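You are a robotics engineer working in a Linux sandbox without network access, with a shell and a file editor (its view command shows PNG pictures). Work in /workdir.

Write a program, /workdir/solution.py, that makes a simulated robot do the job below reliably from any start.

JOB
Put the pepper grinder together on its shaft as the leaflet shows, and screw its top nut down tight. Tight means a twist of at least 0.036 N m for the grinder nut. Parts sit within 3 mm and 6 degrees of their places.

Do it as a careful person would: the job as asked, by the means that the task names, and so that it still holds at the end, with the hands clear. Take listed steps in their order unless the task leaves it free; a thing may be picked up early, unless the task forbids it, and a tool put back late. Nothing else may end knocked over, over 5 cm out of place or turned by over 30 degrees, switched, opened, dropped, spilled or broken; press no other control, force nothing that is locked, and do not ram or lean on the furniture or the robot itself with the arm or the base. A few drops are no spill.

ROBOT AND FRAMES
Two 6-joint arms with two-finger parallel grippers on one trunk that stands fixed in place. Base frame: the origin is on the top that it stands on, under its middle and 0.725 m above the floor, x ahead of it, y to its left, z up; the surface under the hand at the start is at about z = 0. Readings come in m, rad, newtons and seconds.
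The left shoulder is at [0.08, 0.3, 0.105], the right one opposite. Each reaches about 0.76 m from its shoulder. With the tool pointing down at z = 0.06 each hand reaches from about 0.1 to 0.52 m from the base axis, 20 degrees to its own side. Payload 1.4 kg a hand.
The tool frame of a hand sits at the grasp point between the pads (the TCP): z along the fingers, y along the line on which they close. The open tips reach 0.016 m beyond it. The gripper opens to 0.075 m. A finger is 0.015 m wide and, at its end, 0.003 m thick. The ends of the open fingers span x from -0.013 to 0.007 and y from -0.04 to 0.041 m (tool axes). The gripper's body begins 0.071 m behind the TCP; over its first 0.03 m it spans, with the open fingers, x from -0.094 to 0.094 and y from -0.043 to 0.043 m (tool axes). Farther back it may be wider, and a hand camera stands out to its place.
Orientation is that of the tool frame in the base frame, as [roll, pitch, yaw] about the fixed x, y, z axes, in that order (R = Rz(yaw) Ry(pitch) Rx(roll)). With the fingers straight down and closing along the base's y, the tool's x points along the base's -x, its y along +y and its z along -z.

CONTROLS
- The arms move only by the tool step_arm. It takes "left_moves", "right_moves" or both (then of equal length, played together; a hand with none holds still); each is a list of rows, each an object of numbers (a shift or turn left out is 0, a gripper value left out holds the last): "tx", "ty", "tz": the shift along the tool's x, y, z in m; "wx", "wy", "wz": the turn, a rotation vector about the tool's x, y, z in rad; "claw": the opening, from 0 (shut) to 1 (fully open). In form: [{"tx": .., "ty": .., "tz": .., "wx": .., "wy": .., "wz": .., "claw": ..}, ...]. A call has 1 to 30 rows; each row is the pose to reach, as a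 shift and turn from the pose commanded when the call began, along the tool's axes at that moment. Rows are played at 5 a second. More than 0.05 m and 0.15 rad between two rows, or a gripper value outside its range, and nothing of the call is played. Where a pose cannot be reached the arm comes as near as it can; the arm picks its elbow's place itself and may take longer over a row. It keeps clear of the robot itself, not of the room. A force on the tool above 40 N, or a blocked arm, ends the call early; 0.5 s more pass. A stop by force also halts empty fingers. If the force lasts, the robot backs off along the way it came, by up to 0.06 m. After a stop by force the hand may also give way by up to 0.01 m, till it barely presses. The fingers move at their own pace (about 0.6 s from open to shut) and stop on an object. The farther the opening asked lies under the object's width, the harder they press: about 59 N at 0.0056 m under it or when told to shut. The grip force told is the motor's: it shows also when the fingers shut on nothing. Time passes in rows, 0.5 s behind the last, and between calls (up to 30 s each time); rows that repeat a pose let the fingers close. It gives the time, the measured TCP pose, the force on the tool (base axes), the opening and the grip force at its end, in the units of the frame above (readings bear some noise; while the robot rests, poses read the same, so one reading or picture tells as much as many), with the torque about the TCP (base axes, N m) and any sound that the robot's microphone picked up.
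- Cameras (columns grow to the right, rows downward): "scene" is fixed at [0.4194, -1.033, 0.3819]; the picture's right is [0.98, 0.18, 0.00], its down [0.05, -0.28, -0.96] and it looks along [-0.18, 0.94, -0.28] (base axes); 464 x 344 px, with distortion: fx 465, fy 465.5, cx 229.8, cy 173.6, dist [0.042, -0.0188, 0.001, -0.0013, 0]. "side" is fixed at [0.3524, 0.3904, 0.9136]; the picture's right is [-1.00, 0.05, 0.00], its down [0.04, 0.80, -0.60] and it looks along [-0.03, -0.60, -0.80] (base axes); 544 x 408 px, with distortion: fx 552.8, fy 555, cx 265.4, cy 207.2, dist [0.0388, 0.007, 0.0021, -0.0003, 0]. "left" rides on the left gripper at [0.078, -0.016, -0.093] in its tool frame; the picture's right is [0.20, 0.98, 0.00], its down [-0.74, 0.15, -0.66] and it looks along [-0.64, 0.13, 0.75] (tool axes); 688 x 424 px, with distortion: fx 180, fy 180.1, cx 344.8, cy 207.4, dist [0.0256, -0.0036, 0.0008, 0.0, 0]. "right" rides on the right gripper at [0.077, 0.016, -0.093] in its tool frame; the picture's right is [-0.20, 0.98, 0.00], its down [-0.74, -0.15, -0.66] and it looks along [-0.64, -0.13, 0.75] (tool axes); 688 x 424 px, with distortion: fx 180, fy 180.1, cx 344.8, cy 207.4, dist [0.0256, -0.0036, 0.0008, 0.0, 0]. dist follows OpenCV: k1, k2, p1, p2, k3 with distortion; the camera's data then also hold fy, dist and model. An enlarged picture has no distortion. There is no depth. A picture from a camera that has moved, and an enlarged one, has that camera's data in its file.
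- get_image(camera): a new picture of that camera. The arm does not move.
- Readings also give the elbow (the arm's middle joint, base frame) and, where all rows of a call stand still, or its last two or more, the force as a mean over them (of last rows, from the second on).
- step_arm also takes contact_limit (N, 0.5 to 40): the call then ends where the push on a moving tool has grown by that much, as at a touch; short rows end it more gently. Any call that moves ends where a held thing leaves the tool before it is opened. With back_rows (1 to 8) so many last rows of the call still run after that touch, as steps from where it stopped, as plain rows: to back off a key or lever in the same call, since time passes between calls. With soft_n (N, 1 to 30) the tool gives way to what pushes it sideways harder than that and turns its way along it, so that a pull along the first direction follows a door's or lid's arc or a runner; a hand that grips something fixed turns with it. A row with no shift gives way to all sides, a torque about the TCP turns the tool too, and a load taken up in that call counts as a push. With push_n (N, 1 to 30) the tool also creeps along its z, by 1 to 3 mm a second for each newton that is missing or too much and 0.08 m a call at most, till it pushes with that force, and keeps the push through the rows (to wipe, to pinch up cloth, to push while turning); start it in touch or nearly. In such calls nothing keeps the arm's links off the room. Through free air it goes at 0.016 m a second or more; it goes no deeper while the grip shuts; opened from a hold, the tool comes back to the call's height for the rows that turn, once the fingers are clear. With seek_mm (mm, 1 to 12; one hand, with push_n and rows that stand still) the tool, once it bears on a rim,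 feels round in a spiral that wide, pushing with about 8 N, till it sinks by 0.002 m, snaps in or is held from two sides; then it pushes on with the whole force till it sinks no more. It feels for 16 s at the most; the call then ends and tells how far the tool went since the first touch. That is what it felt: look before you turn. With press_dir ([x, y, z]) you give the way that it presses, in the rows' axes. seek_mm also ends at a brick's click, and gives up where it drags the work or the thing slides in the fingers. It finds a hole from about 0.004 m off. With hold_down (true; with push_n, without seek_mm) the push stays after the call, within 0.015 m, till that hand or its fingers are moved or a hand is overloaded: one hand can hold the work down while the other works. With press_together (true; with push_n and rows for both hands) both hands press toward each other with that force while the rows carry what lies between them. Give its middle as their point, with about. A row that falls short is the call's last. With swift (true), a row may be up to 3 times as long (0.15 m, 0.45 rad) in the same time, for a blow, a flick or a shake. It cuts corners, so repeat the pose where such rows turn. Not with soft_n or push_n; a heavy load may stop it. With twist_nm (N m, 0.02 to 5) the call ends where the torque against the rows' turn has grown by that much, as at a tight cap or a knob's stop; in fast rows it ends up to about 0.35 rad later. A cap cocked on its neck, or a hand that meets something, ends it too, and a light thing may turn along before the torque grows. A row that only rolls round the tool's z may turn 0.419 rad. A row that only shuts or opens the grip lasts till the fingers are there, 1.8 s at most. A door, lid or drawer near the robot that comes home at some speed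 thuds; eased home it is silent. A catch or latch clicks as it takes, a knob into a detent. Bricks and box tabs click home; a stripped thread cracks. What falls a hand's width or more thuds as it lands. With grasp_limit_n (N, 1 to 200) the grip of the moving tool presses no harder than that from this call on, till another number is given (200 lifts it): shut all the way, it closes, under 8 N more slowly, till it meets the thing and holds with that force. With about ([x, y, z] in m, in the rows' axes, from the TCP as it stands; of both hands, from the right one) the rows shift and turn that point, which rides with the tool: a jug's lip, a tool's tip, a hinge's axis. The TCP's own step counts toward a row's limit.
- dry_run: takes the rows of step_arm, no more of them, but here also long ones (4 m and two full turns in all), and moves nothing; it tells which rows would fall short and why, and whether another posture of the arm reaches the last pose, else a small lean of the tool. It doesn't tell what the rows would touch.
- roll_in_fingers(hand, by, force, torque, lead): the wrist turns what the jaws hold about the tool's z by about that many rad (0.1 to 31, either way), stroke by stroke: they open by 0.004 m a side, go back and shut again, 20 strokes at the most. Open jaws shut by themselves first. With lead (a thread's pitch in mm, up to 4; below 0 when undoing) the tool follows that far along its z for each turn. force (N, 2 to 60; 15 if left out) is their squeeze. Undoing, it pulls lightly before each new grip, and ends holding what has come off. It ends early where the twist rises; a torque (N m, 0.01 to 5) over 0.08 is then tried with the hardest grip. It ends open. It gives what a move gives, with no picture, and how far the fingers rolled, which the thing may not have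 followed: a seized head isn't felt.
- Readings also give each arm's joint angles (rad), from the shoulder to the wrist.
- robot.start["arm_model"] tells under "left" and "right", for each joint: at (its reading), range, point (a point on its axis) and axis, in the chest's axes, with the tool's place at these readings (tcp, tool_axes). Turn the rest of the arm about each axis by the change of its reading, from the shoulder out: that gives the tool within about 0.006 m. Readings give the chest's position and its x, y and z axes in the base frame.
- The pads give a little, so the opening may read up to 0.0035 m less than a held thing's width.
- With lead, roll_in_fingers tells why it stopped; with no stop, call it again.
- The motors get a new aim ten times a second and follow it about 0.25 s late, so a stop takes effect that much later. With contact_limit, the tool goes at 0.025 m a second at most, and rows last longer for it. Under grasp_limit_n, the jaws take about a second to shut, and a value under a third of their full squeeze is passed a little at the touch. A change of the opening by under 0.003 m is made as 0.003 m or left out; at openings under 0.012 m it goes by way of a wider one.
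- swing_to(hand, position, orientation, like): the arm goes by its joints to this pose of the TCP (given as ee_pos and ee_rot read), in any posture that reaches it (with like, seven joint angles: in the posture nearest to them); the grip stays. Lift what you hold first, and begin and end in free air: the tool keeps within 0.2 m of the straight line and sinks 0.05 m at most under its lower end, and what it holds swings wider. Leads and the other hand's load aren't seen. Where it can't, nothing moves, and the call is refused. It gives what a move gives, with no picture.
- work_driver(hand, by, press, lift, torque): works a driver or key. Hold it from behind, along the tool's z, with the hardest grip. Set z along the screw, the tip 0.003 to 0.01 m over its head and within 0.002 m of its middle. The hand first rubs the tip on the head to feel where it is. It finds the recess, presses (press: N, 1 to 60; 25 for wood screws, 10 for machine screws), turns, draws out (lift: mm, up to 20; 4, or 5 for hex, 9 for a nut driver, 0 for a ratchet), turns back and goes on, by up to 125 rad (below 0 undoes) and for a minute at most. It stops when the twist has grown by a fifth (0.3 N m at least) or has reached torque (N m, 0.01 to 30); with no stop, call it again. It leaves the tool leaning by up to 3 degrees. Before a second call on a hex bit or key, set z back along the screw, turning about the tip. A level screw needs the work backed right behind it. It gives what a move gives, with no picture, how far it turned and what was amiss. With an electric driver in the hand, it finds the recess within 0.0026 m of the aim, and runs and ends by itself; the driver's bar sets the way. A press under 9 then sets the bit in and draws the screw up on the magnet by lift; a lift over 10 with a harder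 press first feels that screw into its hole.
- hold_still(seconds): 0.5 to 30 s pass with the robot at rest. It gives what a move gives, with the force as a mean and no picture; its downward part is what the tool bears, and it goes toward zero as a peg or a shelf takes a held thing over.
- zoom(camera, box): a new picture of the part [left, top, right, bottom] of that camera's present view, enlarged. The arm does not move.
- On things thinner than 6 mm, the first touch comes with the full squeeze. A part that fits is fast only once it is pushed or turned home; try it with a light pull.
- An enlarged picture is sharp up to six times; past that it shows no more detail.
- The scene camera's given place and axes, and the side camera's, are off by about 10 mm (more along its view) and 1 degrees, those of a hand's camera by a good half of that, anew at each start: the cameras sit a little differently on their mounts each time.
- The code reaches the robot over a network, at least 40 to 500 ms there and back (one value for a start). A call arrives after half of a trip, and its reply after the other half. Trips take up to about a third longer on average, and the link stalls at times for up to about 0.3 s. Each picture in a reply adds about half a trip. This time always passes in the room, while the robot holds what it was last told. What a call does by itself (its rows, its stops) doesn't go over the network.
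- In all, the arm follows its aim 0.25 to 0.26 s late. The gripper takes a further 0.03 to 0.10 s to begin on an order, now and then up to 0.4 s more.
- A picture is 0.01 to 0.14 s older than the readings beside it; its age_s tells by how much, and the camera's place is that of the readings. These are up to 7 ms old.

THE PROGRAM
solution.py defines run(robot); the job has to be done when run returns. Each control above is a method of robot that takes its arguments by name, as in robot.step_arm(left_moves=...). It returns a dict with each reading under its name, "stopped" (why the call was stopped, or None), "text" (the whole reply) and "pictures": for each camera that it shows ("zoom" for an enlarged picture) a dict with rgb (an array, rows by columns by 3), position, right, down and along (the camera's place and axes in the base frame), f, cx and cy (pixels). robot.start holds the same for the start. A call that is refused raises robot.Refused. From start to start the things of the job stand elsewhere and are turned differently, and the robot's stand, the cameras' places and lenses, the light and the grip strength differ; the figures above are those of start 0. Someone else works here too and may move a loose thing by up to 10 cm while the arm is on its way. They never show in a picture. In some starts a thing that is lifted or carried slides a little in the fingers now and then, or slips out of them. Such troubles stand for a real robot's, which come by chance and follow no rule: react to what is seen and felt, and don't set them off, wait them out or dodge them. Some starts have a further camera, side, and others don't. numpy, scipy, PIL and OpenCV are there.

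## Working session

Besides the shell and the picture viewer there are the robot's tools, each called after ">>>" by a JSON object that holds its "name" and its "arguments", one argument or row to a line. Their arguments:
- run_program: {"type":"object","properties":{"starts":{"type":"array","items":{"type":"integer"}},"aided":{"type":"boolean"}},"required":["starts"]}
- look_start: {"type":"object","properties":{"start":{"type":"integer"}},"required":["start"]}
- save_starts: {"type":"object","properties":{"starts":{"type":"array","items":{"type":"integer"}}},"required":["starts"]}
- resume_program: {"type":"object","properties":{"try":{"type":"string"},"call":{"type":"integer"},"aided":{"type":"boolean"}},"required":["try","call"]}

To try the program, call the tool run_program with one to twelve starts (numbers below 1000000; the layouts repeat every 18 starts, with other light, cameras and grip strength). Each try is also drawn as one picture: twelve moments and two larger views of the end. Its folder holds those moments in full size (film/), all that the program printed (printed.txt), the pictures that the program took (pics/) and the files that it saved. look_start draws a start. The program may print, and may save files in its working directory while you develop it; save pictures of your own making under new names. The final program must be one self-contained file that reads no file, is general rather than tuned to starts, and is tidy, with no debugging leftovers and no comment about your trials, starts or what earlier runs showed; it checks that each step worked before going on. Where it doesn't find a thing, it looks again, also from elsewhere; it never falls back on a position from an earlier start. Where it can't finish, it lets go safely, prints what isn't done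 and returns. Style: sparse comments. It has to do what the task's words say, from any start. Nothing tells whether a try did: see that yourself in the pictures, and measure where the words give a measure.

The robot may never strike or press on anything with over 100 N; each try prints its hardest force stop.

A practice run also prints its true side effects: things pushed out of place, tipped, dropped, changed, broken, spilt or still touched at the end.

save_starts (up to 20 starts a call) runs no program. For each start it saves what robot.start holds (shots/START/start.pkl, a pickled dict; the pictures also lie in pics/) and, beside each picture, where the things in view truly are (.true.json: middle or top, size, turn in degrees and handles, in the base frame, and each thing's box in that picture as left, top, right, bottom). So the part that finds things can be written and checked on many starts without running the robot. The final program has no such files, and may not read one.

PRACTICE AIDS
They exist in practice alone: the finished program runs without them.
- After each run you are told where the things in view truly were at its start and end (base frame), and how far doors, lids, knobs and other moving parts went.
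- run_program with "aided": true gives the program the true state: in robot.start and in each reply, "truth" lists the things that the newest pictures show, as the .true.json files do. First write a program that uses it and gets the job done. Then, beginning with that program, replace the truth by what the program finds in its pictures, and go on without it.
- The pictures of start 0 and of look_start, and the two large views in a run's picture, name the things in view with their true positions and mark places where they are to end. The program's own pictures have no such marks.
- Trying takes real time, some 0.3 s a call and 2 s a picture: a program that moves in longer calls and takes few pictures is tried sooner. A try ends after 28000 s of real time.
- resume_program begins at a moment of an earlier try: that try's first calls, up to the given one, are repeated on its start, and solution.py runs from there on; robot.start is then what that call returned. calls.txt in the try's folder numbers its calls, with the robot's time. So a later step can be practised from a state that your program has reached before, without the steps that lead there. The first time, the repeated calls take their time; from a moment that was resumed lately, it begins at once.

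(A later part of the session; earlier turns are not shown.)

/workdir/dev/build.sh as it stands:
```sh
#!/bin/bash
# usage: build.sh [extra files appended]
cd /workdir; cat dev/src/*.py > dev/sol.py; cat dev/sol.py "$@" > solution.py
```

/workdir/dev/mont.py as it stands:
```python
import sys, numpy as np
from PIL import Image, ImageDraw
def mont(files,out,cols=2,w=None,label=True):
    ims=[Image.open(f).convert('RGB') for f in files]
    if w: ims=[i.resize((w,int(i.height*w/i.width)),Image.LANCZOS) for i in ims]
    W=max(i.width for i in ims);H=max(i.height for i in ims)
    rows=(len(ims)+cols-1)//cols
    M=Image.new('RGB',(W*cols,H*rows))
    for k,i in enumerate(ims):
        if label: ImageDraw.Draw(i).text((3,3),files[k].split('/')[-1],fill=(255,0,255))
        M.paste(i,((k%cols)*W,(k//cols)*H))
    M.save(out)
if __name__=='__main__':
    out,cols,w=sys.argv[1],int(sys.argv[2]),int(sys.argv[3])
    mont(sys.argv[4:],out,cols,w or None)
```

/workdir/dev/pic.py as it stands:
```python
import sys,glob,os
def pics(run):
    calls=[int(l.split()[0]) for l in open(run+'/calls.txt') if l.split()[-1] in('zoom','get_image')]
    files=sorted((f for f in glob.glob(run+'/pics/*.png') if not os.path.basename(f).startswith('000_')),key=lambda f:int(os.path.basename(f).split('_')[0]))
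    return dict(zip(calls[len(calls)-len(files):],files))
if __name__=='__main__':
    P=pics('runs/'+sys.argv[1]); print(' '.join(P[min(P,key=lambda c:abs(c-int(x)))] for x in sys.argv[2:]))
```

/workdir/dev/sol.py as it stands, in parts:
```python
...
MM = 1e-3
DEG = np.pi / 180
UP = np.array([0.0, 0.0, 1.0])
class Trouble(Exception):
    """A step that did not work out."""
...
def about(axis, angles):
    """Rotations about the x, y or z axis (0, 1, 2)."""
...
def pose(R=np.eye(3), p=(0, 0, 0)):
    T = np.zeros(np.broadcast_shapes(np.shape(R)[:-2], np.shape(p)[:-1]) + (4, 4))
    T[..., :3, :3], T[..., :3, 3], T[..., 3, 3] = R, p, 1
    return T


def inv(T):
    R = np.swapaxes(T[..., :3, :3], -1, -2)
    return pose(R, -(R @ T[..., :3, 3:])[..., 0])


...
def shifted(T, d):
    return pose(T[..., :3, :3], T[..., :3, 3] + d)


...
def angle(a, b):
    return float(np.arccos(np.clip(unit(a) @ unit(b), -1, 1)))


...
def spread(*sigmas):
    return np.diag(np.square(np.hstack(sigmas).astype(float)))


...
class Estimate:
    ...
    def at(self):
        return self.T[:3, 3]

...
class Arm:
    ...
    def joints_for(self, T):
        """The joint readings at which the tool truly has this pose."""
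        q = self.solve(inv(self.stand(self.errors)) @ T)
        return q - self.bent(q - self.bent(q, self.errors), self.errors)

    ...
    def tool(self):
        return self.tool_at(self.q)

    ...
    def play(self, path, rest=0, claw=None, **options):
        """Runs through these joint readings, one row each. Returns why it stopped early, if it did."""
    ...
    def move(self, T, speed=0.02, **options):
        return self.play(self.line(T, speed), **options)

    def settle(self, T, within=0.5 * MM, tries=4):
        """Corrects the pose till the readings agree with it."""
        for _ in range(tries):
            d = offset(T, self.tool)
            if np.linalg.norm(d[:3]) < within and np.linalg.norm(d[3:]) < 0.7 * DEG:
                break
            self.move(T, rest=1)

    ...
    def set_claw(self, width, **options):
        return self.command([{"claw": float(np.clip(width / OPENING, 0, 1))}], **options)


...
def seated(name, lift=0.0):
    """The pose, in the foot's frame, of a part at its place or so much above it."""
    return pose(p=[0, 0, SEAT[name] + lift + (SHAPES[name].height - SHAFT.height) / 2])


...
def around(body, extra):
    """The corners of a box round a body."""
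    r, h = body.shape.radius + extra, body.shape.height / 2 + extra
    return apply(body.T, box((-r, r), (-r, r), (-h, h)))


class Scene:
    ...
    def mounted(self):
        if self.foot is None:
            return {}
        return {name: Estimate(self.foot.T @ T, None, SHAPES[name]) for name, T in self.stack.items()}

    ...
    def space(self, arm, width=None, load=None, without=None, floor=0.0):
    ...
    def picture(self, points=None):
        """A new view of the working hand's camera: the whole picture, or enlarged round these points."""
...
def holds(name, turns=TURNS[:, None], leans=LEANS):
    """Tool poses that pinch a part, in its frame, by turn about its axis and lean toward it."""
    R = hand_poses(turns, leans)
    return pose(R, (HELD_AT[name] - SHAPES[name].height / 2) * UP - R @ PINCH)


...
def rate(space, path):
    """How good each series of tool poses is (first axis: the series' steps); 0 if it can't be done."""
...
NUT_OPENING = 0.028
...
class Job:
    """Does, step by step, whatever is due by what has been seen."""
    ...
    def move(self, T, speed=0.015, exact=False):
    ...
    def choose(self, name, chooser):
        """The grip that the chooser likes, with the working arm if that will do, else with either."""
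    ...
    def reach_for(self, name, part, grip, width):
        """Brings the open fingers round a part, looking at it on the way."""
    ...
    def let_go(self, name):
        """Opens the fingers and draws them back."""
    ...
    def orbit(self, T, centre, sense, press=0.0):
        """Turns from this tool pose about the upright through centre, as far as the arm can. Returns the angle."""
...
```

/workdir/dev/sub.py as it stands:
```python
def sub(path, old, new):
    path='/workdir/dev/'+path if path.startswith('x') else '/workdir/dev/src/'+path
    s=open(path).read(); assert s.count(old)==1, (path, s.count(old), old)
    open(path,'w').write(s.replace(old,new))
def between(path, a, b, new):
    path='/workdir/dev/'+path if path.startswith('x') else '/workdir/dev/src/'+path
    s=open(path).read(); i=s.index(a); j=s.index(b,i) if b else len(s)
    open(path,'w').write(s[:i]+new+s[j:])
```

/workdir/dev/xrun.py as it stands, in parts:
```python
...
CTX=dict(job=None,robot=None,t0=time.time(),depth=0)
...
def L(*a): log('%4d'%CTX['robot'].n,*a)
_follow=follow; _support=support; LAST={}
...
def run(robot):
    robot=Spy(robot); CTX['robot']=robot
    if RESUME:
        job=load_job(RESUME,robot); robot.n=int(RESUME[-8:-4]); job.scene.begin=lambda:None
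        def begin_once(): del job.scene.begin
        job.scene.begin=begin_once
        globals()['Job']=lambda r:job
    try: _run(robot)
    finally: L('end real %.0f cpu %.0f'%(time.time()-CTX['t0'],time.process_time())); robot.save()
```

```bash
cd /workdir; grep "nut gap" runs/020_start6/log.txt | sed 's/truth//' | cut -c1-150 | tail -9; sed -n '/^63[0-9] /,/^656 /p' runs/020_start6/calls.txt | tr '\n' ';'; python dev/pic.py runs/020_start6 637 644 651 652 2>&1 | tail -5; for s in 8 9 12 14 15; do echo "--- $s"; grep "nut gap" runs/020_start$s/log.txt | sed 's/truth//' | cut -c1-150 | tail -6; done
```

```text
 599   nut gap 1.80 z 149.42 [0.73, 0.79] |  [0.454, 0.071, 0.149] y-77.0 t0 foot [0.454, 0.071, 0.08] y-9.0 t0
 605   nut gap 1.48 z 148.69 [0.66, 0.77] |  [0.455, 0.071, 0.149] y164.0 t0 foot [0.455, 0.071, 0.08] y-9.0 t0
 612   nut gap 1.07 z 148.55 [0.72, 0.81] |  [0.455, 0.071, 0.149] y44.0 t0 foot [0.455, 0.071, 0.08] y-10.0 t0
 619   nut gap 0.77 z 148.15 [0.7, 0.79] |  [0.455, 0.071, 0.148] y-77.0 t0 foot [0.455, 0.071, 0.08] y-10.0 t0
 626   nut gap 0.40 z 147.94 [0.68, 0.78] |  [0.455, 0.071, 0.148] y164.0 t0 foot [0.455, 0.071, 0.08] y-11.0 t0
 633   nut gap 0.08 z 148.00 [0.68, 0.74] |  [0.456, 0.071, 0.148] y50.0 t0 foot [0.456, 0.071, 0.08] y-12.0 t0
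 640   nut gap -0.24 z 147.50 [0.7, 0.77] |  [0.457, 0.067, 0.147] y-52.0 t0 foot [0.457, 0.067, 0.08] y-34.0 t0
 646   nut gap 0.02 z 147.54 [0.7, 0.75] |  [0.458, 0.068, 0.147] y-118.0 t0 foot [0.458, 0.068, 0.08] y-96.0 t0
 671   nut gap 0.05 z 147.16 [0.71, 0.76] |  [0.455, 0.057, 0.147] y159.0 t0 foot [0.455, 0.057, 0.08] y-152.0 t0
630 911.4 s step_arm;631 912.5 s step_arm;632 917.3 s step_arm;633 917.5 s zoom;634 918.8 s step_arm;635 919.8 s step_arm;636 922.1 s step_arm;637 927.2 s step_arm;638 928.7 s step_arm;639 933.8 s step_arm;640 933.9 s zoom;641 935.2 s step_arm;642 937.4 s step_arm;643 942.4 s step_arm;644 943.9 s step_arm;645 949.0 s step_arm;646 949.2 s zoom;647 950.4 s step_arm;648 952.1 s step_arm;649 957.2 s step_arm;650 958.7 s step_arm;651 963.9 s step_arm;652 964.0 s zoom;653 965.4 s step_arm;654 966.9 s step_arm;655 968.0 s step_arm;656 969.5 s step_arm;    P=pics('runs/'+sys.argv[1]); print(' '.join(P[min(P,key=lambda c:abs(c-int(x)))] for x in sys.argv[2:]))
  File "/workdir/dev/pic.py", line 3, in pics
    calls=[int(l.split()[0]) for l in open(run+'/calls.txt') if l.split()[-1] in('zoom','get_image')]
                                      ~~~~^^^^^^^^^^^^^^^^^^
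FileNotFoundError: [Errno 2] No such file or directory: 'runs/runs/020_start6/calls.txt'
--- 8
 557   nut gap 0.47 z 148.93 [0.63, 0.67] |  [0.298, -0.118, 0.148] y-79.0 t0 foot [0.298, -0.118, 0.08] y-65.0 t0
 564   nut gap 0.18 z 148.66 [0.59, 0.67] |  [0.298, -0.118, 0.148] y150.0 t0 foot [0.298, -0.118, 0.08] y-66.0 t0
 570   nut gap -0.16 z 148.11 [0.68, 0.64] |  [0.301, -0.119, 0.147] y19.0 t0 foot [0.301, -0.119, 0.08] y-75.0 t0
 577   nut gap -0.14 z 147.88 [0.6, 0.68] |  [0.298, -0.12, 0.147] y-42.0 t0 foot [0.298, -0.12, 0.08] y-126.0 t0
 583   nut gap -0.08 z 148.31 [0.59, 0.71] |  [0.291, -0.119, 0.147] y-65.0 t0 foot [0.291, -0.119, 0.08] y-149.0 t0
 590   nut gap -0.09 z 148.29 [0.6, 0.71] |  [0.288, -0.117, 0.147] y-86.0 t0 foot [0.288, -0.117, 0.08] y-162.0 t0
--- 9
 681   nut gap 0.10 z 147.72 [0.56, 0.79] |  [0.404, -0.231, 0.148] y-20.0 t0 foot [0.404, -0.231, 0.08] y-51.0 t0
 687   nut gap -0.23 z 147.37 [0.58, 0.79] |  [0.405, -0.231, 0.148] y-145.0 t0 foot [0.405, -0.231, 0.08] y-51.0 t0
 692   nut gap -0.36 z 147.27 [0.57, 0.77] |  [0.406, -0.229, 0.147] y134.0 t0 foot [0.406, -0.229, 0.08] y-58.0 t0
 699   nut gap -0.39 z 147.16 [0.56, 0.79] |  [0.405, -0.226, 0.147] y76.0 t0 foot [0.405, -0.226, 0.08] y-110.0 t0
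 705   nut gap -0.24 z 147.35 [0.51, 0.78] |  [0.403, -0.223, 0.147] y18.0 t0 foot [0.403, -0.223, 0.08] y-168.0 t0
 712   nut gap -0.32 z 147.34 [0.52, 0.78] |  [0.405, -0.222, 0.147] y-14.0 t0 foot [0.405, -0.222, 0.08] y162.0 t0
--- 12
 549   nut gap 0.86 z 149.42 [0.64, 0.74] |  [0.368, -0.125, 0.148] y14.0 t0 foot [0.368, -0.125, 0.08] y-49.0 t0
 557   nut gap 0.49 z 148.78 [0.62, 0.75] |  [0.368, -0.125, 0.148] y-129.0 t0 foot [0.368, -0.125, 0.08] y-49.0 t0
 565   nut gap 0.04 z 148.27 [0.65, 0.74] |  [0.368, -0.125, 0.148] y89.0 t0 foot [0.368, -0.125, 0.08] y-49.0 t0
 573   nut gap -0.02 z 148.36 [0.67, 0.72] |  [0.371, -0.126, 0.147] y-31.0 t0 foot [0.371, -0.126, 0.08] y-100.0 t0
 581   nut gap 0.11 z 148.23 [0.6, 0.74] |  [0.371, -0.126, 0.147] y-108.0 t0 foot [0.371, -0.126, 0.08] y-162.0 t0
 588   nut gap -0.04 z 147.77 [0.66, 0.77] |  [0.371, -0.126, 0.147] y-171.0 t0 foot [0.371, -0.126, 0.08] y153.0 t0
--- 14
 684   nut gap 0.59 z 148.38 [0.68, 0.7] |  [0.351, 0.073, 0.148] y-87.0 t0 foot [0.351, 0.073, 0.08] y-5.0 t0
 690   nut gap 0.26 z 148.08 [0.66, 0.72] |  [0.351, 0.074, 0.148] y164.0 t0 foot [0.351, 0.074, 0.08] y-6.0 t0
 697   nut gap -0.01 z 147.63 [0.66, 0.7] |  [0.351, 0.074, 0.148] y55.0 t0 foot [0.351, 0.074, 0.08] y-6.0 t0
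 704   nut gap -0.35 z 147.40 [0.67, 0.73] |  [0.351, 0.074, 0.148] y-53.0 t0 foot [0.351, 0.074, 0.08] y-6.0 t0
 710   nut gap 0.19 z 147.55 [0.65, 0.7] |  [0.35, 0.074, 0.147] y-104.0 t0 foot [0.35, 0.074, 0.08] y-11.0 t0
 717   nut gap -0.15 z 147.34 [0.7, 0.72] |  [0.353, 0.073, 0.147] y167.0 t0 foot [0.353, 0.073, 0.08] y-98.0 t0
--- 15
 508   nut gap 0.52 z 148.59 [0.71, 0.83] |  [0.373, -0.194, 0.148] y57.0 t0 foot [0.373, -0.194, 0.08] y-62.0 t0
 514   nut gap 0.13 z 147.96 [0.74, 0.82] |  [0.374, -0.193, 0.148] y-73.0 t0 foot [0.374, -0.193, 0.08] y-64.0 t0
 520   nut gap -0.09 z 147.76 [0.77, 0.84] |  [0.374, -0.196, 0.147] y177.0 t0 foot [0.374, -0.196, 0.08] y-97.0 t0
 526   nut gap -0.03 z 147.84 [0.77, 0.83] |  [0.376, -0.199, 0.147] y73.0 t0 foot [0.376, -0.199, 0.08] y160.0 t0
 533   nut gap -0.19 z 147.60 [0.76, 0.8] |  [0.378, -0.203, 0.147] y-39.0 t0 foot [0.378, -0.203, 0.08] y49.0 t0
 540   nut gap -0.09 z 147.60 [0.71, 0.8] |  [0.381, -0.206, 0.147] y-144.0 t0 foot [0.381, -0.206, 0.08] y-51.0 t0
```

```bash
cd /workdir; python dev/mont.py /tmp/m.png 2 600 $(python dev/pic.py 020_start6 633 640 646 652); ls runs/020_start6/film | head -20; grep -A1 "^ 652 !!" runs/020_start6/log.txt | cut -c1-600
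```

```text
00_0s.png
01_40s.png
02_80s.png
03_126s.png
04_178s.png
05_249s.png
06_346s.png
07_473s.png
08_651s.png
09_765s.png
10_902s.png
11_1008s.png
 652 !! trouble <run_path>.Trouble: the nut is not where it was width 28.3 shares [0.09] ['0.67/393', '0.76/174'] | truth [0.49, 0.067, 0.15] y158.0 t15
       clock: 963.9 | left_ee_pos: [0.456, 0.0724, 0.1558] | left_ee_rot: [3.121, 0.632, -2.653] | left_force: [-4.2, 3.2, 0.5] | left_wrist_torque: [-0.06, -0.05, -0.03] | left_width: 0.0283 | left_finger_force: 0.0 | left_joint angles: [0.649, 0.583, 0.0, 0.981, 1.302, 2.147, 1.063] | left_elbow: [0.192, 0.2, 0.326] | left joints allow a turn about the tool's z of: [3.142, -0.873]
```

View /tmp/m.png

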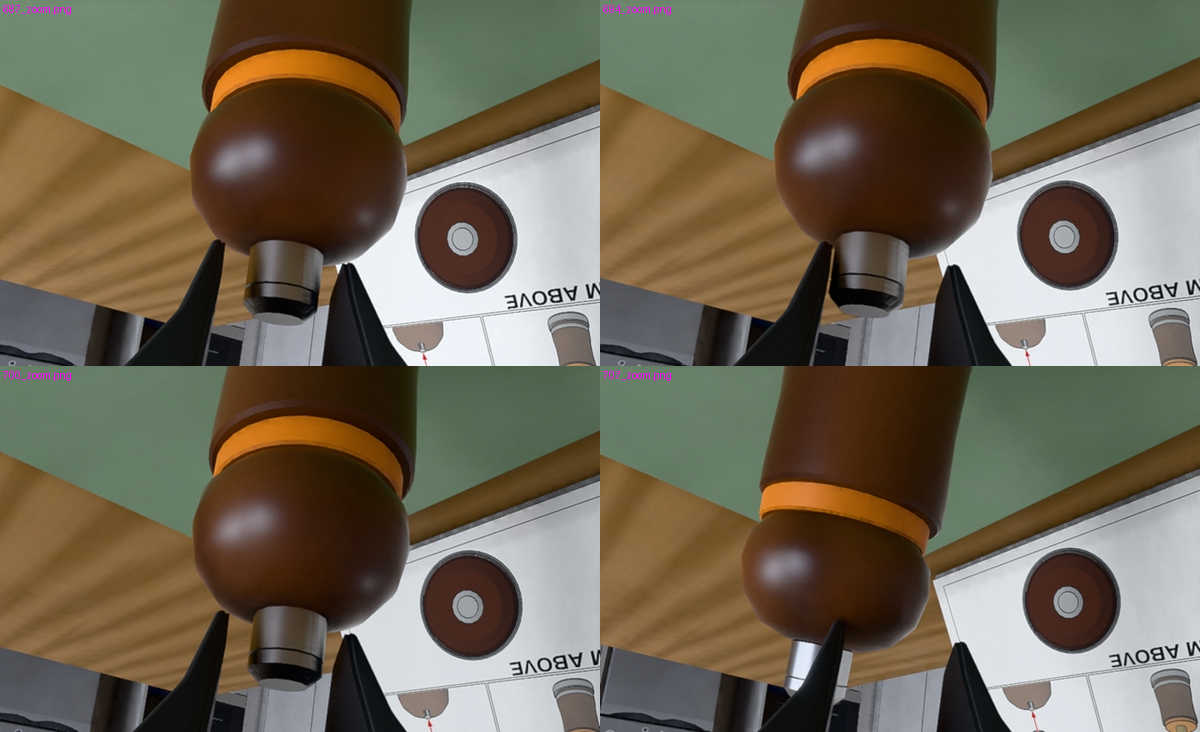

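```bash
cd /workdir; cat > dev/exp7.py <<'E'

RESUME='/workdir/runs/020_start3/state_0456.pkl'
def _rd(self):
    R=CTX['robot']
    nut = self.scene.mounted()["nut"]; nut.T = pose(p=nut.at)
    grip = self.choose("nut", self.planners["nut"].choose_regrip)
    arm, lean = self.arm, angle(grip[:3, 2], -UP)
    self.reach_for("nut", nut, grip, NUT_OPENING)
    def square():
        closing = arm.tool[:3, 1]
        return pose(p=nut.at) @ holds("nut", np.arctan2(-closing[0], closing[1]), lean)
    def head():
        c=arm.tool[:3,1]; return np.arctan2(-c[0],c[1])/DEG
    def yaws():
        t=R.truth; return t['grinder nut']['yaw'],t['grinder foot']['yaw'],t['grinder foot']['centre'][:2],t['grinder foot']['tilt']
    def stroke(force,twist,press,most,back=True,pace=.1):
        if back: self.orbit(square(), nut.at, 1)
        gap=_see(self,nut); y0=yaws()
        arm.settle(square(), 0.7 * MM, 2)
        arm.set_claw(0, grasp_limit_n=force); h0=head(); tq0=R.last[arm.side+'_wrist_torque']; f0=R.last[arm.side+'_force']
        turns=np.arange(1,int(most/pace)+1)*pace
        path = pose(about(2, -turns), nut.at) @ pose(p=-nut.at) @ arm.tool
        score = rate(self.scene.space(arm, NUT_OPENING, without="nut"), path[None])
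        n=np.argmin(np.r_[score>.3,False])
        st=arm.play(arm.joints_for(shifted(path[:n], -press * UP)), rest=1, **(dict(twist_nm=twist) if twist else {}))
        tq=R.last[arm.side+'_wrist_torque']; f=R.last[arm.side+'_force']; h1=head(); w=arm.width; sq=arm.squeeze
        arm.set_claw(0.04); _see(self,nut); y1=yaws(); wr=lambda a:(a+180)%360-180
        L('grip %d(%.0f) twist %s press %.0f gap %.2f | hand %.0f of %.0f nut %.0f foot %.0f rel %.0f'%(force,sq,twist,press*1e3,gap*1e3,wr(h0-h1),turns[n-1]/DEG,wr(y0[0]-y1[0]),wr(y0[1]-y1[1]),wr(y1[0]-y1[1])),y1[2],y1[3],'tq',tq0,tq,'F',f0[2],f[2],'STOPPED' if st else '')
        return gap,st
    for tw in (.02,.03,.05,.08,.03,.05,.04): stroke(10,tw,.0018,2.6)
    for k in range(14):
        y=yaws(); g,st=stroke(10,.05 if k%2 else None,.0018,2.6)
        if abs((yaws()[1]-y[1]+180)%360-180)>8 or (st and g<.0005): break
    for tw in (.02,.04,.06,.08,.12,.16,.25): stroke(25,tw,0,.8,back=tw in(.02,.08,.25))
    for f in (3,4,6,8,10): stroke(f,None,0,.6,back=f in (3,8))
    for tw in (.08,.15,.25): stroke(25,tw,.005,.6,back=tw==.08)
    for f,p in ((30,.005),(40,.01),(55,.018)): stroke(f,None,p,.6,back=f==30)
    self.move(square()); self.let_go('nut'); self.todo.clear()
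def _see(s,nut):
    scene, head = s.scene, s.scene.mounted()["head"]
    view = scene.picture(np.r_[around(nut, 0.012), around(head, 0.002)])
    if _follow(view, nut, spread(0.004, 0.004, 0.001, [0.5 * DEG] * 3), [head]) < 0.35: raise Trouble("the nut is not where it was")
    nut.T = pose(p=nut.at); scene.foot.T = pose(p=[*nut.at[:2], scene.foot.at[2]]); head = scene.mounted()["head"]
    _follow(view, head, spread([0.001] * 3, [DEG] * 3), [nut]); scene.stack["nut"] = inv(scene.foot.T) @ nut.T
    return nut.at[2] - head.at[2] - (seated("nut") - seated("head"))[2, 3]
Job.run_down=_rd
E
bash dev/build.sh dev/xjob.py dev/xrun.py dev/exp7.py
```

```text
(no output)
```

>>> {"name": "resume_program", "arguments": {
  "try": "020_start3",
  "call": 456,
  "aided": true
}}

```text
start 3: the program crashed; ended at 573 s after 0 calls; force stops 0; side effects: none; picture: runs/021_start3/film.png
truly, at the start (base frame, m): grinding cone middle [0.268, -0.189, 0.022], turned 29.0 degrees; grinding ring middle [0.544, -0.166, 0.021], turned 96.0 degrees; grinder barrel middle [0.248, 0.207, 0.025], turned 20.0 degrees; shaft guide middle [0.338, -0.256, 0.02], turned -156.0 degrees; drive collar middle [0.287, 0.058, 0.02], turned -133.0 degrees; grinder head middle [0.376, 0.025, 0.028], turned 76.0 degrees; grinder nut middle [0.1, -0.04, 0.021], turned 90.0 degrees; grinder foot middle [0.332, -0.092, 0.08], turned -45.0 degrees; grinder board middle [0.325, -0.099, 0.006], turned -45.0 degrees; grinder leaflet middle [0.558, 0.081, 0.133], turned -46.0 degrees; utility room door lever middle [0.416, 0.62, 0.296], turned to -0.0 degrees (shut 0.0, open 40.0)
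truly, at the end (base frame, m): grinding cone middle [0.332, -0.092, 0.036], turned 56.0 degrees; grinding ring middle [0.333, -0.092, 0.035], turned 108.0 degrees; grinder barrel middle [0.333, -0.092, 0.064], turned -107.0 degrees; shaft guide middle [0.332, -0.092, 0.1], turned -124.0 degrees; drive collar middle [0.332, -0.092, 0.116], turned -116.0 degrees; grinder head middle [0.332, -0.092, 0.124], turned 92.0 degrees; grinder nut middle [0.332, -0.092, 0.153], turned -91.0 degrees; grinder foot middle [0.332, -0.092, 0.08], turned -47.0 degrees; grinder board middle [0.325, -0.099, 0.006], turned -45.0 degrees; grinder leaflet middle [0.558, 0.081, 0.133], turned -46.0 degrees; utility room door lever middle [0.416, 0.62, 0.296], turned to -0.0 degrees (shut 0.0, open 40.0)
truly, parts that move: utility room door lever turns from 0 (shut) to 40 (open) degrees: -0 at the start, -0 to -0 on the way, -0 at the end
Traceback (most recent call last):
  File "solution.py", line 2154, in run
    try: _run(robot)
         ~~~~^^^^^^^
  File "solution.py", line 1982, in run
    job.step()
    ~~~~~~~~^^
  File "solution.py", line 2137, in _guarded
    try: _st(s)
         ~~~^^^
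  File "solution.py", line 2074, in g
    ctx=before(s,*a,**k) if before else None
        ~~~~~~^^^^^^^^^^
  File "solution.py", line 2099, in _step
    r=CTX['robot']; CTX['job']=s; dump_job(s,'state_%04d.pkl'%r.n); LAST.clear(); r.tag=NAMES[s.todo[0]] if s.arm.load or s.todo[0] in s.scene.loose and not s.scene.missing() else ''
                                  ~~~~~~~~^^^^^^^^^^^^^^^^^^^^^^^^
  File "solution.py", line 2060, in dump_job
    try: _P(open(f,'wb')).dump(job)
         ~~~~~~~~~~~~~~~~~~~~~^^^^^
  File "solution.py", line 2050, in persistent_id
    if isinstance(o,(Job,Scene,Planner,Arm,Estimate)) and 0: return None
       ~~~~~~~~~~^^^^^^^^^^^^^^^^^^^^^^^^^^^^^^^^^^^^
TypeError: isinstance() arg 2 must be a type, a tuple of types, or a union
```

```bash
cd /workdir; sed -i '/isinstance(o,(Job,Scene,Planner,Arm,Estimate)) and 0/d' dev/xrun.py; python - <<'E'
import sys; sys.path.insert(0,'/workdir/dev')
from sub import *
sub('xrun.py',"globals()['Job']=lambda r:job","Job.__new__=lambda c,*a:job; Job.__init__=lambda s,r:None")
E
tail -14 dev/xrun.py; bash dev/build.sh dev/xjob.py dev/xrun.py dev/exp7.py
```

```text
def _allows(s,r,c,path):
    if not r:
        p=np.r_[[s.arm.q],path]; g=s.gaps(p); L('  not allowed: gaps',np.round(g[0]*1e3),np.round(g.min(0)*1e3),'slack %.2f'%s.arm.slack(p).min())
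wrap(Space,'allows',_allows)
_run=run; _Job=Job
def run(robot):
    robot=Spy(robot); CTX['robot']=robot
    if RESUME:
        job=load_job(RESUME,robot); robot.n=int(RESUME[-8:-4]); job.scene.begin=lambda:None
        def begin_once(): del job.scene.begin
        job.scene.begin=begin_once
        Job.__new__=lambda c,*a:job; Job.__init__=lambda s,r:None
    try: _run(robot)
    finally: L('end real %.0f cpu %.0f'%(time.time()-CTX['t0'],time.process_time())); robot.save()
```

>>> {"name": "resume_program", "arguments": {
  "try": "020_start3",
  "call": 456,
  "aided": true
}}

```text
start 3: the program ran to its end; ended at 1590 s after 672 calls; force stops 0; side effects: none; picture: runs/022_start3/film.png
truly, at the start (base frame, m): grinding cone middle [0.268, -0.189, 0.022], turned 29.0 degrees; grinding ring middle [0.544, -0.166, 0.021], turned 96.0 degrees; grinder barrel middle [0.248, 0.207, 0.025], turned 20.0 degrees; shaft guide middle [0.338, -0.256, 0.02], turned -156.0 degrees; drive collar middle [0.287, 0.058, 0.02], turned -133.0 degrees; grinder head middle [0.376, 0.025, 0.028], turned 76.0 degrees; grinder nut middle [0.1, -0.04, 0.021], turned 90.0 degrees; grinder foot middle [0.332, -0.092, 0.08], turned -45.0 degrees; grinder board middle [0.325, -0.099, 0.006], turned -45.0 degrees; grinder leaflet middle [0.558, 0.081, 0.133], turned -46.0 degrees; utility room door lever middle [0.416, 0.62, 0.296], turned to -0.0 degrees (shut 0.0, open 40.0)
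truly, at the end (base frame, m): grinder barrel middle [0.308, 0.005, 0.063], turned 62.0 degrees; shaft guide middle [0.309, 0.005, 0.1], turned 45.0 degrees; grinder head middle [0.31, 0.005, 0.123], turned -100.0 degrees; grinder nut middle [0.31, 0.005, 0.147], turned 146.0 degrees; grinder foot middle [0.31, 0.005, 0.08], turned 122.0 degrees; grinder leaflet middle [0.558, 0.081, 0.133], turned -46.0 degrees; utility room door lever middle [0.416, 0.62, 0.296], turned to -0.0 degrees (shut 0.0, open 40.0); grinder board middle [0.326, -0.099, 0.006], turned -45.0 degrees
truly, parts that move: utility room door lever turns from 0 (shut) to 40 (open) degrees: -0 at the start, -0 to -0 on the way, -0 at the end
Setback: the nut is not where it was
Setback: the nut is not where it was
The grinder is put together and its nut is tight.
```

```bash
cd /workdir; grep "grip [0-9]\|trouble\|SOUND" runs/022_start3/log.txt | cut -c1-220 | sed 's/  */ /g' | head -80; grep STOP runs/022_start3/log.txt | grep -v grip | head -3
```

```text
 479 grip 10(7) twist 0.02 press 2 gap 5.25 | hand 143 of 143 nut 141 foot 4 rel 179 [0.332, -0.09] 0 tq [0.07, -0.06, 0.02] [-0.02, -0.02, 0.0] F 0.6 -0.3 
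 488 grip 10(7) twist 0.03 press 2 gap 5.16 | hand 143 of 143 nut 143 foot 2 rel 38 [0.332, -0.089] 0 tq [0.13, -0.05, -0.01] [0.03, -0.03, 0.05] F 0.7 0.0 
 497 grip 10(12) twist 0.05 press 2 gap 4.64 | hand 143 of 143 nut 143 foot 3 rel -102 [0.332, -0.088] 0 tq [0.0, 0.04, 0.01] [0.02, 0.0, -0.04] F 0.2 0.7 
 507 grip 10(11) twist 0.08 press 2 gap 4.45 | hand 143 of 143 nut 143 foot 1 rel 116 [0.332, -0.087] 0 tq [0.05, -0.04, -0.02] [-0.04, 0.05, 0.01] F 0.1 4.0 
 516 grip 10(7) twist 0.03 press 2 gap 3.85 | hand 149 of 149 nut 148 foot 2 rel -30 [0.332, -0.086] 0 tq [0.09, -0.01, -0.01] [0.05, 0.05, 0.01] F -0.6 0.0 
 525 grip 10(11) twist 0.05 press 2 gap 3.41 | hand 149 of 149 nut 148 foot 1 rel -177 [0.332, -0.086] 0 tq [-0.01, -0.01, -0.01] [0.01, 0.02, 0.01] F -0.6 0.5 
 533 grip 10(12) twist 0.04 press 2 gap 3.06 | hand 149 of 149 nut 148 foot 2 rel 37 [0.332, -0.085] 0 tq [0.09, -0.01, 0.03] [0.01, 0.0, 0.01] F -0.9 4.6 
 542 grip 10(12) twist None press 2 gap 2.72 | hand 149 of 149 nut 148 foot 2 rel -109 [0.332, -0.084] 0 tq [0.08, -0.1, -0.02] [-0.02, -0.02, -0.02] F 0.6 0.6 
 551 grip 10(6) twist 0.05 press 2 gap 2.26 | hand 149 of 149 nut 146 foot 1 rel 106 [0.332, -0.083] 0 tq [-0.03, 0.04, 0.02] [0.0, 0.0, 0.02] F 3.0 0.9 
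 560 grip 10(12) twist None press 2 gap 1.83 | hand 149 of 149 nut 150 foot 2 rel -42 [0.333, -0.082] 0 tq [0.08, -0.08, 0.04] [0.06, -0.07, 0.01] F -0.8 0.5 
 570 grip 10(7) twist 0.05 press 2 gap 1.51 | hand 149 of 149 nut 149 foot 0 rel 169 [0.333, -0.082] 0 tq [0.02, 0.08, -0.02] [0.02, -0.01, 0.03] F -0.5 0.7 
 579 grip 10(12) twist None press 2 gap 1.11 | hand 149 of 149 nut 149 foot 2 rel 22 [0.333, -0.081] 0 tq [0.08, -0.01, -0.01] [0.01, -0.06, 0.0] F -0.1 0.9 
 589 grip 10(8) twist 0.05 press 2 gap 0.72 | hand 149 of 149 nut 150 foot 1 rel -127 [0.333, -0.081] 0 tq [0.12, -0.06, -0.04] [0.0, -0.07, -0.01] F -0.4 -0.1 
 599 grip 10(6) twist None press 2 gap 0.17 | hand 148 of 149 nut 149 foot 0 rel 84 [0.333, -0.081] 0 tq [0.04, 0.04, 0.0] [0.05, -0.02, 0.01] F 0.1 0.7 
 608 grip 10(12) twist 0.05 press 2 gap -0.26 | hand 21 of 149 nut 27 foot -1 rel 56 [0.333, -0.08] 0 tq [0.09, -0.08, 0.0] [0.08, 0.01, 0.0] F -0.5 -1.6 STOPPED
 615 grip 25(22) twist 0.02 press 0 gap -0.27 | hand 2 of 46 nut 2 foot 1 rel 55 [0.333, -0.08] 0 tq [0.04, 0.04, -0.02] [0.02, -0.03, -0.04] F -0.4 -0.3 STOPPED
 620 grip 25(21) twist 0.04 press 0 gap -0.26 | hand 12 of 46 nut 15 foot 7 rel 47 [0.334, -0.081] 0 tq [0.0, 0.04, 0.0] [0.04, -0.03, -0.03] F 0.0 -1.8 STOPPED
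 625 grip 25(20) twist 0.06 press 0 gap -0.01 | hand 45 of 46 nut 45 foot 44 rel 46 [0.334, -0.08] 0 tq [0.08, 0.03, 0.03] [-0.01, -0.01, 0.07] F 0.2 2.4 
 631 grip 25(22) twist 0.08 press 0 gap -0.18 | hand 46 of 46 nut 46 foot 45 rel 45 [0.334, -0.081] 0 tq [-0.01, -0.03, 0.02] [-0.11, -0.03, 0.01] F 0.2 1.4 
 636 grip 25(21) twist 0.12 press 0 gap -0.09 | hand 45 of 46 nut 45 foot 45 rel 45 [0.333, -0.08] 0 tq [0.05, -0.11, 0.0] [0.03, -0.1, 0.01] F 0.4 0.2 
 642 grip 25(22) twist 0.16 press 0 gap -0.16 | hand 46 of 46 nut 46 foot 46 rel 45 [0.333, -0.08] 0 tq [0.06, -0.05, 0.0] [0.04, -0.13, -0.01] F 0.7 -0.5 
 650 grip 25(21) twist 0.25 press 0 gap -0.18 | hand 45 of 46 nut 46 foot 45 rel 44 [0.337, -0.079] 0 tq [0.0, -0.09, -0.02] [-0.02, 0.08, 0.06] F 0.9 4.0 
 658 grip 3(5) twist None press 0 gap -0.20 | hand 28 of 29 nut 1 foot 2 rel 45 [0.337, -0.079] 0 tq [0.05, 0.08, 0.01] [-0.01, -0.03, 0.08] F 0.3 3.4 
 665 grip 4(5) twist None press 0 gap -0.54 | hand 28 of 29 nut 19 foot 18 rel 44 [0.337, -0.08] 0 tq [0.08, -0.14, 0.04] [-0.03, 0.03, 0.04] F -0.9 -0.5 
 672 grip 6(4) twist None press 0 gap 0.03 | hand 28 of 29 nut 9 foot 9 rel 44 [0.336, -0.081] 0 tq [0.11, -0.04, 0.03] [0.03, -0.02, 0.08] F 0.0 0.0 
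 680 grip 8(6) twist None press 0 gap -0.19 | hand 28 of 29 nut 21 foot 21 rel 44 [0.337, -0.083] 0 tq [0.06, 0.04, 0.04] [0.0, 0.01, 0.01] F -0.2 1.1 
 685 grip 10(9) twist None press 0 gap -0.51 | hand 28 of 29 nut 8 foot 8 rel 44 [0.336, -0.084] 0 tq [-0.04, -0.01, -0.02] [-0.02, 0.08, 0.08] F 2.6 1.3 
 692 grip 25(22) twist 0.08 press 5 gap -0.24 | hand 2 of 29 nut -3 foot -1 rel 46 [0.337, -0.083] 0 tq [0.06, -0.03, 0.03] [0.02, 0.05, -0.08] F 0.4 0.3 STOPPED
 698 grip 25(21) twist 0.15 press 5 gap -0.17 | hand 27 of 29 nut 26 foot 23 rel 43 [0.336, -0.077] 0 tq [0.0, 0.01, 0.01] [-0.03, 0.07, 0.04] F 1.0 3.4 
 705 grip 25(22) twist 0.25 press 5 gap -0.35 | hand 28 of 29 nut 26 foot 26 rel 43 [0.339, -0.072] 0 tq [0.04, -0.07, 0.01] [0.03, 0.0, 0.07] F -0.1 3.1 
 713 grip 30(26) twist None press 5 gap -0.22 | hand 27 of 29 nut 15 foot 12 rel 40 [0.34, -0.067] 0 tq [0.08, -0.08, 0.01] [-0.01, -0.01, 0.07] F -0.1 4.2 
 720 grip 40(34) twist None press 10 gap -0.33 | hand 28 of 29 nut 26 foot 25 rel 39 [0.332, -0.057] 0 tq [0.02, -0.05, -0.03] [-0.06, 0.22, 0.07] F -0.1 11.0 
 727 !! trouble <run_path>.Trouble: the nut is not where it was width 40.0 shares [0.71, 0.7, 0.71, 0.71] ['0.70/230', '0.75/200'] | truth [0.377, -0.053, 0.149] y-43.0 t19
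 753 grip 10(8) twist 0.02 press 2 gap -0.31 | hand 2 of 143 nut -2 foot -1 rel 41 [0.333, -0.062] 0 tq [0.14, -0.01, -0.05] [0.02, -0.05, -0.08] F -0.3 -0.1 STOPPED
 761 grip 10(12) twist 0.03 press 2 gap -0.16 | hand 2 of 149 nut -1 foot -2 rel 40 [0.333, -0.062] 0 tq [0.07, -0.08, 0.03] [0.09, -0.03, 0.01] F -0.2 -0.2 STOPPED
 767 grip 10(12) twist 0.05 press 2 gap -0.12 | hand 2 of 143 nut -1 foot -1 rel 40 [0.333, -0.062] 0 tq [0.03, -0.1, 0.02] [0.04, -0.03, -0.03] F 0.3 -0.4 STOPPED
 773 grip 10(6) twist 0.08 press 2 gap -0.10 | hand 143 of 143 nut 15 foot 15 rel 40 [0.331, -0.062] 0 tq [-0.13, 0.05, 0.05] [0.05, -0.05, -0.04] F 3.1 0.5 
 781 grip 10(7) twist 0.03 press 2 gap -0.15 | hand 0 of 149 nut 0 foot 0 rel 40 [0.331, -0.062] 0 tq [-0.01, -0.03, 0.01] [0.04, -0.07, -0.07] F 2.2 0.8 STOPPED
 787 grip 10(12) twist 0.05 press 2 gap -0.14 | hand 1 of 149 nut 0 foot 0 rel 40 [0.331, -0.062] 0 tq [0.01, -0.01, -0.04] [0.07, 0.02, -0.04] F -0.2 0.1 STOPPED
 792 grip 10(8) twist 0.04 press 2 gap -0.14 | hand 3 of 149 nut 0 foot 0 rel 40 [0.33, -0.061] 0 tq [0.07, 0.05, -0.03] [-0.03, -0.08, -0.08] F -0.2 0.0 STOPPED
 798 grip 10(11) twist None press 2 gap -0.14 | hand 143 of 143 nut 52 foot 52 rel 40 [0.323, -0.059] 0 tq [0.06, 0.0, 0.03] [0.08, 0.02, 0.06] F 0.3 0.8 
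 806 grip 25(22) twist 0.02 press 0 gap -0.09 | hand 5 of 46 nut 5 foot 4 rel 39 [0.324, -0.058] 0 tq [0.08, 0.01, 0.03] [0.01, -0.01, -0.02] F 0.1 0.5 STOPPED
 812 grip 25(22) twist 0.04 press 0 gap -0.11 | hand 22 of 46 nut 21 foot 22 rel 40 [0.324, -0.058] 0 tq [0.15, -0.01, 0.03] [0.1, -0.01, -0.04] F 0.8 -2.5 STOPPED
 819 grip 25(21) twist 0.06 press 0 gap -0.18 | hand 45 of 46 nut 46 foot 45 rel 39 [0.323, -0.059] 0 tq [0.02, -0.06, -0.05] [0.0, 0.15, 0.08] F -0.4 2.9 
 827 grip 25(21) twist 0.08 press 0 gap -0.16 | hand 46 of 46 nut 45 foot 46 rel 40 [0.323, -0.059] 0 tq [0.06, 0.04, 0.0] [0.05, -0.05, 0.03] F -1.0 2.1 
 832 grip 25(22) twist 0.12 press 0 gap 0.05 | hand 46 of 46 nut 45 foot 45 rel 40 [0.323, -0.061] 0 tq [0.03, -0.11, 0.02] [0.03, -0.13, 0.02] F 0.6 -0.3 
 838 grip 25(21) twist 0.16 press 0 gap -0.23 | hand 46 of 46 nut 46 foot 46 rel 40 [0.32, -0.058] 0 tq [0.05, -0.1, 0.02] [0.07, -0.06, 0.0] F 0.3 0.1 
 845 grip 25(21) twist 0.25 press 0 gap -0.13 | hand 46 of 46 nut 44 foot 44 rel 40 [0.323, -0.059] 0 tq [0.03, -0.02, 0.03] [0.01, 0.01, 0.11] F -0.8 1.3 
 853 grip 3(5) twist None press 0 gap -0.16 | hand 28 of 29 nut 13 foot 12 rel 39 [0.326, -0.059] 0 tq [0.07, -0.05, 0.02] [0.09, -0.04, 0.07] F 0.2 -3.4 
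 860 grip 4(7) twist None press 0 gap -0.07 | hand 28 of 29 nut 1 foot 2 rel 40 [0.327, -0.06] 0 tq [0.02, 0.03, -0.01] [0.09, -0.08, 0.07] F -0.4 -4.6 
 865 grip 6(5) twist None press 0 gap -0.31 | hand 29 of 29 nut 3 foot 2 rel 39 [0.327, -0.06] 0 tq [-0.05, 0.06, -0.01] [0.02, -0.01, 0.06] F 5.3 -0.7 
 872 grip 8(7) twist None press 0 gap -0.13 | hand 28 of 29 nut 3 foot 4 rel 40 [0.327, -0.06] 0 tq [0.01, 0.03, 0.01] [0.0, 0.02, 0.11] F 0.1 0.1 
 878 grip 10(12) twist None press 0 gap -0.25 | hand 28 of 29 nut 23 foot 23 rel 40 [0.328, -0.061] 0 tq [0.03, -0.04, 0.01] [0.06, 0.03, 0.01] F 0.3 1.9 
 886 grip 25(21) twist 0.08 press 5 gap -0.12 | hand 2 of 29 nut -2 foot -3 rel 39 [0.329, -0.06] 0 tq [0.14, 0.0, 0.0] [0.1, 0.02, 0.02] F 0.6 -0.1 STOPPED
 892 grip 25(21) twist 0.15 press 5 gap -0.12 | hand 28 of 29 nut 15 foot 16 rel 40 [0.328, -0.055] 0 tq [0.05, 0.03, 0.02] [0.0, 0.07, 0.11] F 3.0 5.0 
 898 grip 25(22) twist 0.25 press 5 gap -0.21 | hand 28 of 29 nut 8 foot 8 rel 40 [0.329, -0.053] 0 tq [0.1, -0.08, 0.06] [-0.07, 0.05, 0.09] F -0.4 5.5 
 906 grip 30(28) twist None press 5 gap -0.13 | hand 27 of 29 nut 20 foot 16 rel 36 [0.329, -0.046] 0 tq [0.03, -0.03, 0.0] [0.01, 0.09, 0.17] F -0.2 5.4 
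 913 grip 40(35) twist None press 10 gap -0.14 | hand 28 of 29 nut 26 foot 14 rel 24 [0.326, -0.041] 0 tq [0.02, 0.06, 0.04] [-0.17, 0.06, 0.07] F -0.8 10.6 
 920 !! trouble <run_path>.Trouble: the nut is not where it was width 39.7 shares [0.6, 0.6, 0.67, 0.72] ['0.72/340', '0.35/125'] | truth [0.346, -0.035, 0.15] y-122.0 t11
 948 grip 10(10) twist 0.02 press 2 gap -0.36 | hand 2 of 149 nut -2 foot -2 rel 24 [0.321, -0.032] 0 tq [0.07, 0.04, -0.03] [0.08, -0.02, -0.02] F 0.6 -0.7 STOPPED
 955 grip 10(12) twist 0.03 press 2 gap -0.29 | hand 1 of 143 nut -3 foot -3 rel 24 [0.32, -0.032] 0 tq [0.05, 0.04, 0.04] [0.03, -0.04, -0.04] F 0.4 0.4 STOPPED
 960 grip 10(6) twist 0.05 press 2 gap -0.35 | hand 19 of 143 nut 0 foot 0 rel 24 [0.32, -0.032] 0 tq [0.04, -0.07, 0.0] [0.02, -0.04, -0.02] F 0.0 -1.9 STOPPED
 967 grip 10(11) twist 0.08 press 2 gap -0.33 | hand 14 of 143 nut 2 foot 2 rel 24 [0.321, -0.031] 0 tq [0.03, -0.01, -0.03] [0.01, -0.12, -0.1] F -0.1 -4.1 STOPPED
 975 grip 10(7) twist 0.03 press 2 gap -0.24 | hand 8 of 149 nut 0 foot 0 rel 24 [0.32, -0.031] 0 tq [0.11, -0.01, 0.04] [-0.01, -0.05, -0.09] F 0.0 -0.7 STOPPED
 981 grip 10(11) twist 0.05 press 2 gap -0.28 | hand 2 of 143 nut -3 foot -3 rel 24 [0.32, -0.031] 0 tq [0.11, 0.03, 0.02] [0.08, -0.02, -0.02] F 0.2 0.2 STOPPED
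 986 grip 10(6) twist 0.04 press 2 gap -0.36 | hand 10 of 143 nut 0 foot 0 rel 24 [0.32, -0.031] 0 tq [-0.01, 0.02, -0.01] [0.01, -0.04, -0.03] F 0.4 0.0 STOPPED
 994 grip 10(7) twist None press 2 gap -0.33 | hand 143 of 143 nut 20 foot 20 rel 24 [0.316, -0.032] 0 tq [0.07, -0.01, 0.0] [-0.01, 0.05, 0.01] F 0.2 3.2 
1002 grip 25(22) twist 0.02 press 0 gap -0.26 | hand 1 of 46 nut 2 foot 2 rel 24 [0.317, -0.03] 0 tq [0.11, 0.02, 0.0] [0.01, -0.05, -0.06] F 0.2 -0.2 STOPPED
1009 grip 25(21) twist 0.04 press 0 gap -0.34 | hand 44 of 46 nut 44 foot 44 rel 24 [0.316, -0.029] 0 tq [0.02, 0.09, 0.02] [0.11, -0.04, -0.05] F -0.1 -2.9 STOPPED
1016 grip 25(23) twist 0.06 press 0 gap -0.44 | hand 46 of 46 nut 46 foot 46 rel 24 [0.316, -0.031] 0 tq [-0.01, -0.04, 0.01] [0.05, -0.03, 0.05] F 0.9 0.5 
1023 grip 25(22) twist 0.08 press 0 gap -0.22 | hand 46 of 46 nut 46 foot 46 rel 24 [0.317, -0.032] 0 tq [0.03, 0.07, 0.0] [0.12, -0.01, 0.04] F 0.2 1.6 
1030 grip 25(22) twist 0.12 press 0 gap -0.41 | hand 45 of 46 nut 45 foot 45 rel 24 [0.316, -0.033] 0 tq [0.09, -0.03, 0.04] [0.07, -0.06, 0.02] F 0.3 -0.8 
1037 grip 25(22) twist 0.16 press 0 gap -0.12 | hand 46 of 46 nut 45 foot 45 rel 24 [0.316, -0.032] 0 tq [0.16, -0.02, -0.02] [0.08, -0.03, 0.06] F -0.3 0.0 
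1045 grip 25(22) twist 0.25 press 0 gap -0.22 | hand 45 of 46 nut 45 foot 45 rel 24 [0.318, -0.033] 0 tq [0.06, 0.04, 0.02] [0.07, -0.02, 0.05] F 0.1 1.8 
1053 grip 3(6) twist None press 0 gap -0.29 | hand 28 of 29 nut 4 foot 4 rel 24 [0.318, -0.033] 0 tq [-0.02, -0.04, 0.03] [-0.08, 0.1, 0.07] F 1.8 4.0 
1060 grip 4(5) twist None press 0 gap -0.07 | hand 28 of 29 nut 2 foot 2 rel 24 [0.318, -0.033] 0 tq [-0.01, 0.06, 0.01] [-0.03, 0.06, 0.05] F 0.1 0.6 
1066 grip 6(6) twist None press 0 gap -0.11 | hand 28 of 29 nut 3 foot 3 rel 24 [0.318, -0.034] 0 tq [0.06, -0.05, 0.02] [0.07, -0.03, 0.07] F 0.9 1.0 
1073 grip 8(9) twist None press 0 gap -0.34 | hand 28 of 29 nut 16 foot 17 rel 25 [0.319, -0.034] 0 tq [-0.07, 0.0, 0.02] [0.05, -0.13, 0.03] F 3.0 -1.0 
1078 grip 10(7) twist None press 0 gap -0.07 | hand 28 of 29 nut 12 foot 11 rel 24 [0.319, -0.036] 0 tq [0.1, 0.01, 0.02] [-0.03, -0.07, 0.01] F 0.1 0.3 
1085 grip 25(22) twist 0.08 press 5 gap -0.33 | hand 9 of 29 nut -1 foot -1 rel 24 [0.319, -0.035] 0 tq [-0.09, 0.02, 0.0] [0.09, 0.04, 0.0] F 3.9 0.5 STOPPED
   STOP 606 stopped in row 5 (right hand): the torque grew by the amount asked; the commanded pose is now the measured one
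   STOP 613 stopped in row 2 (right hand): the torque grew by the amount asked; the commanded pose is now the measured one
   STOP 618 stopped in row 3 (right hand): the torque grew by the amount asked; the commanded pose is now the measured one
```

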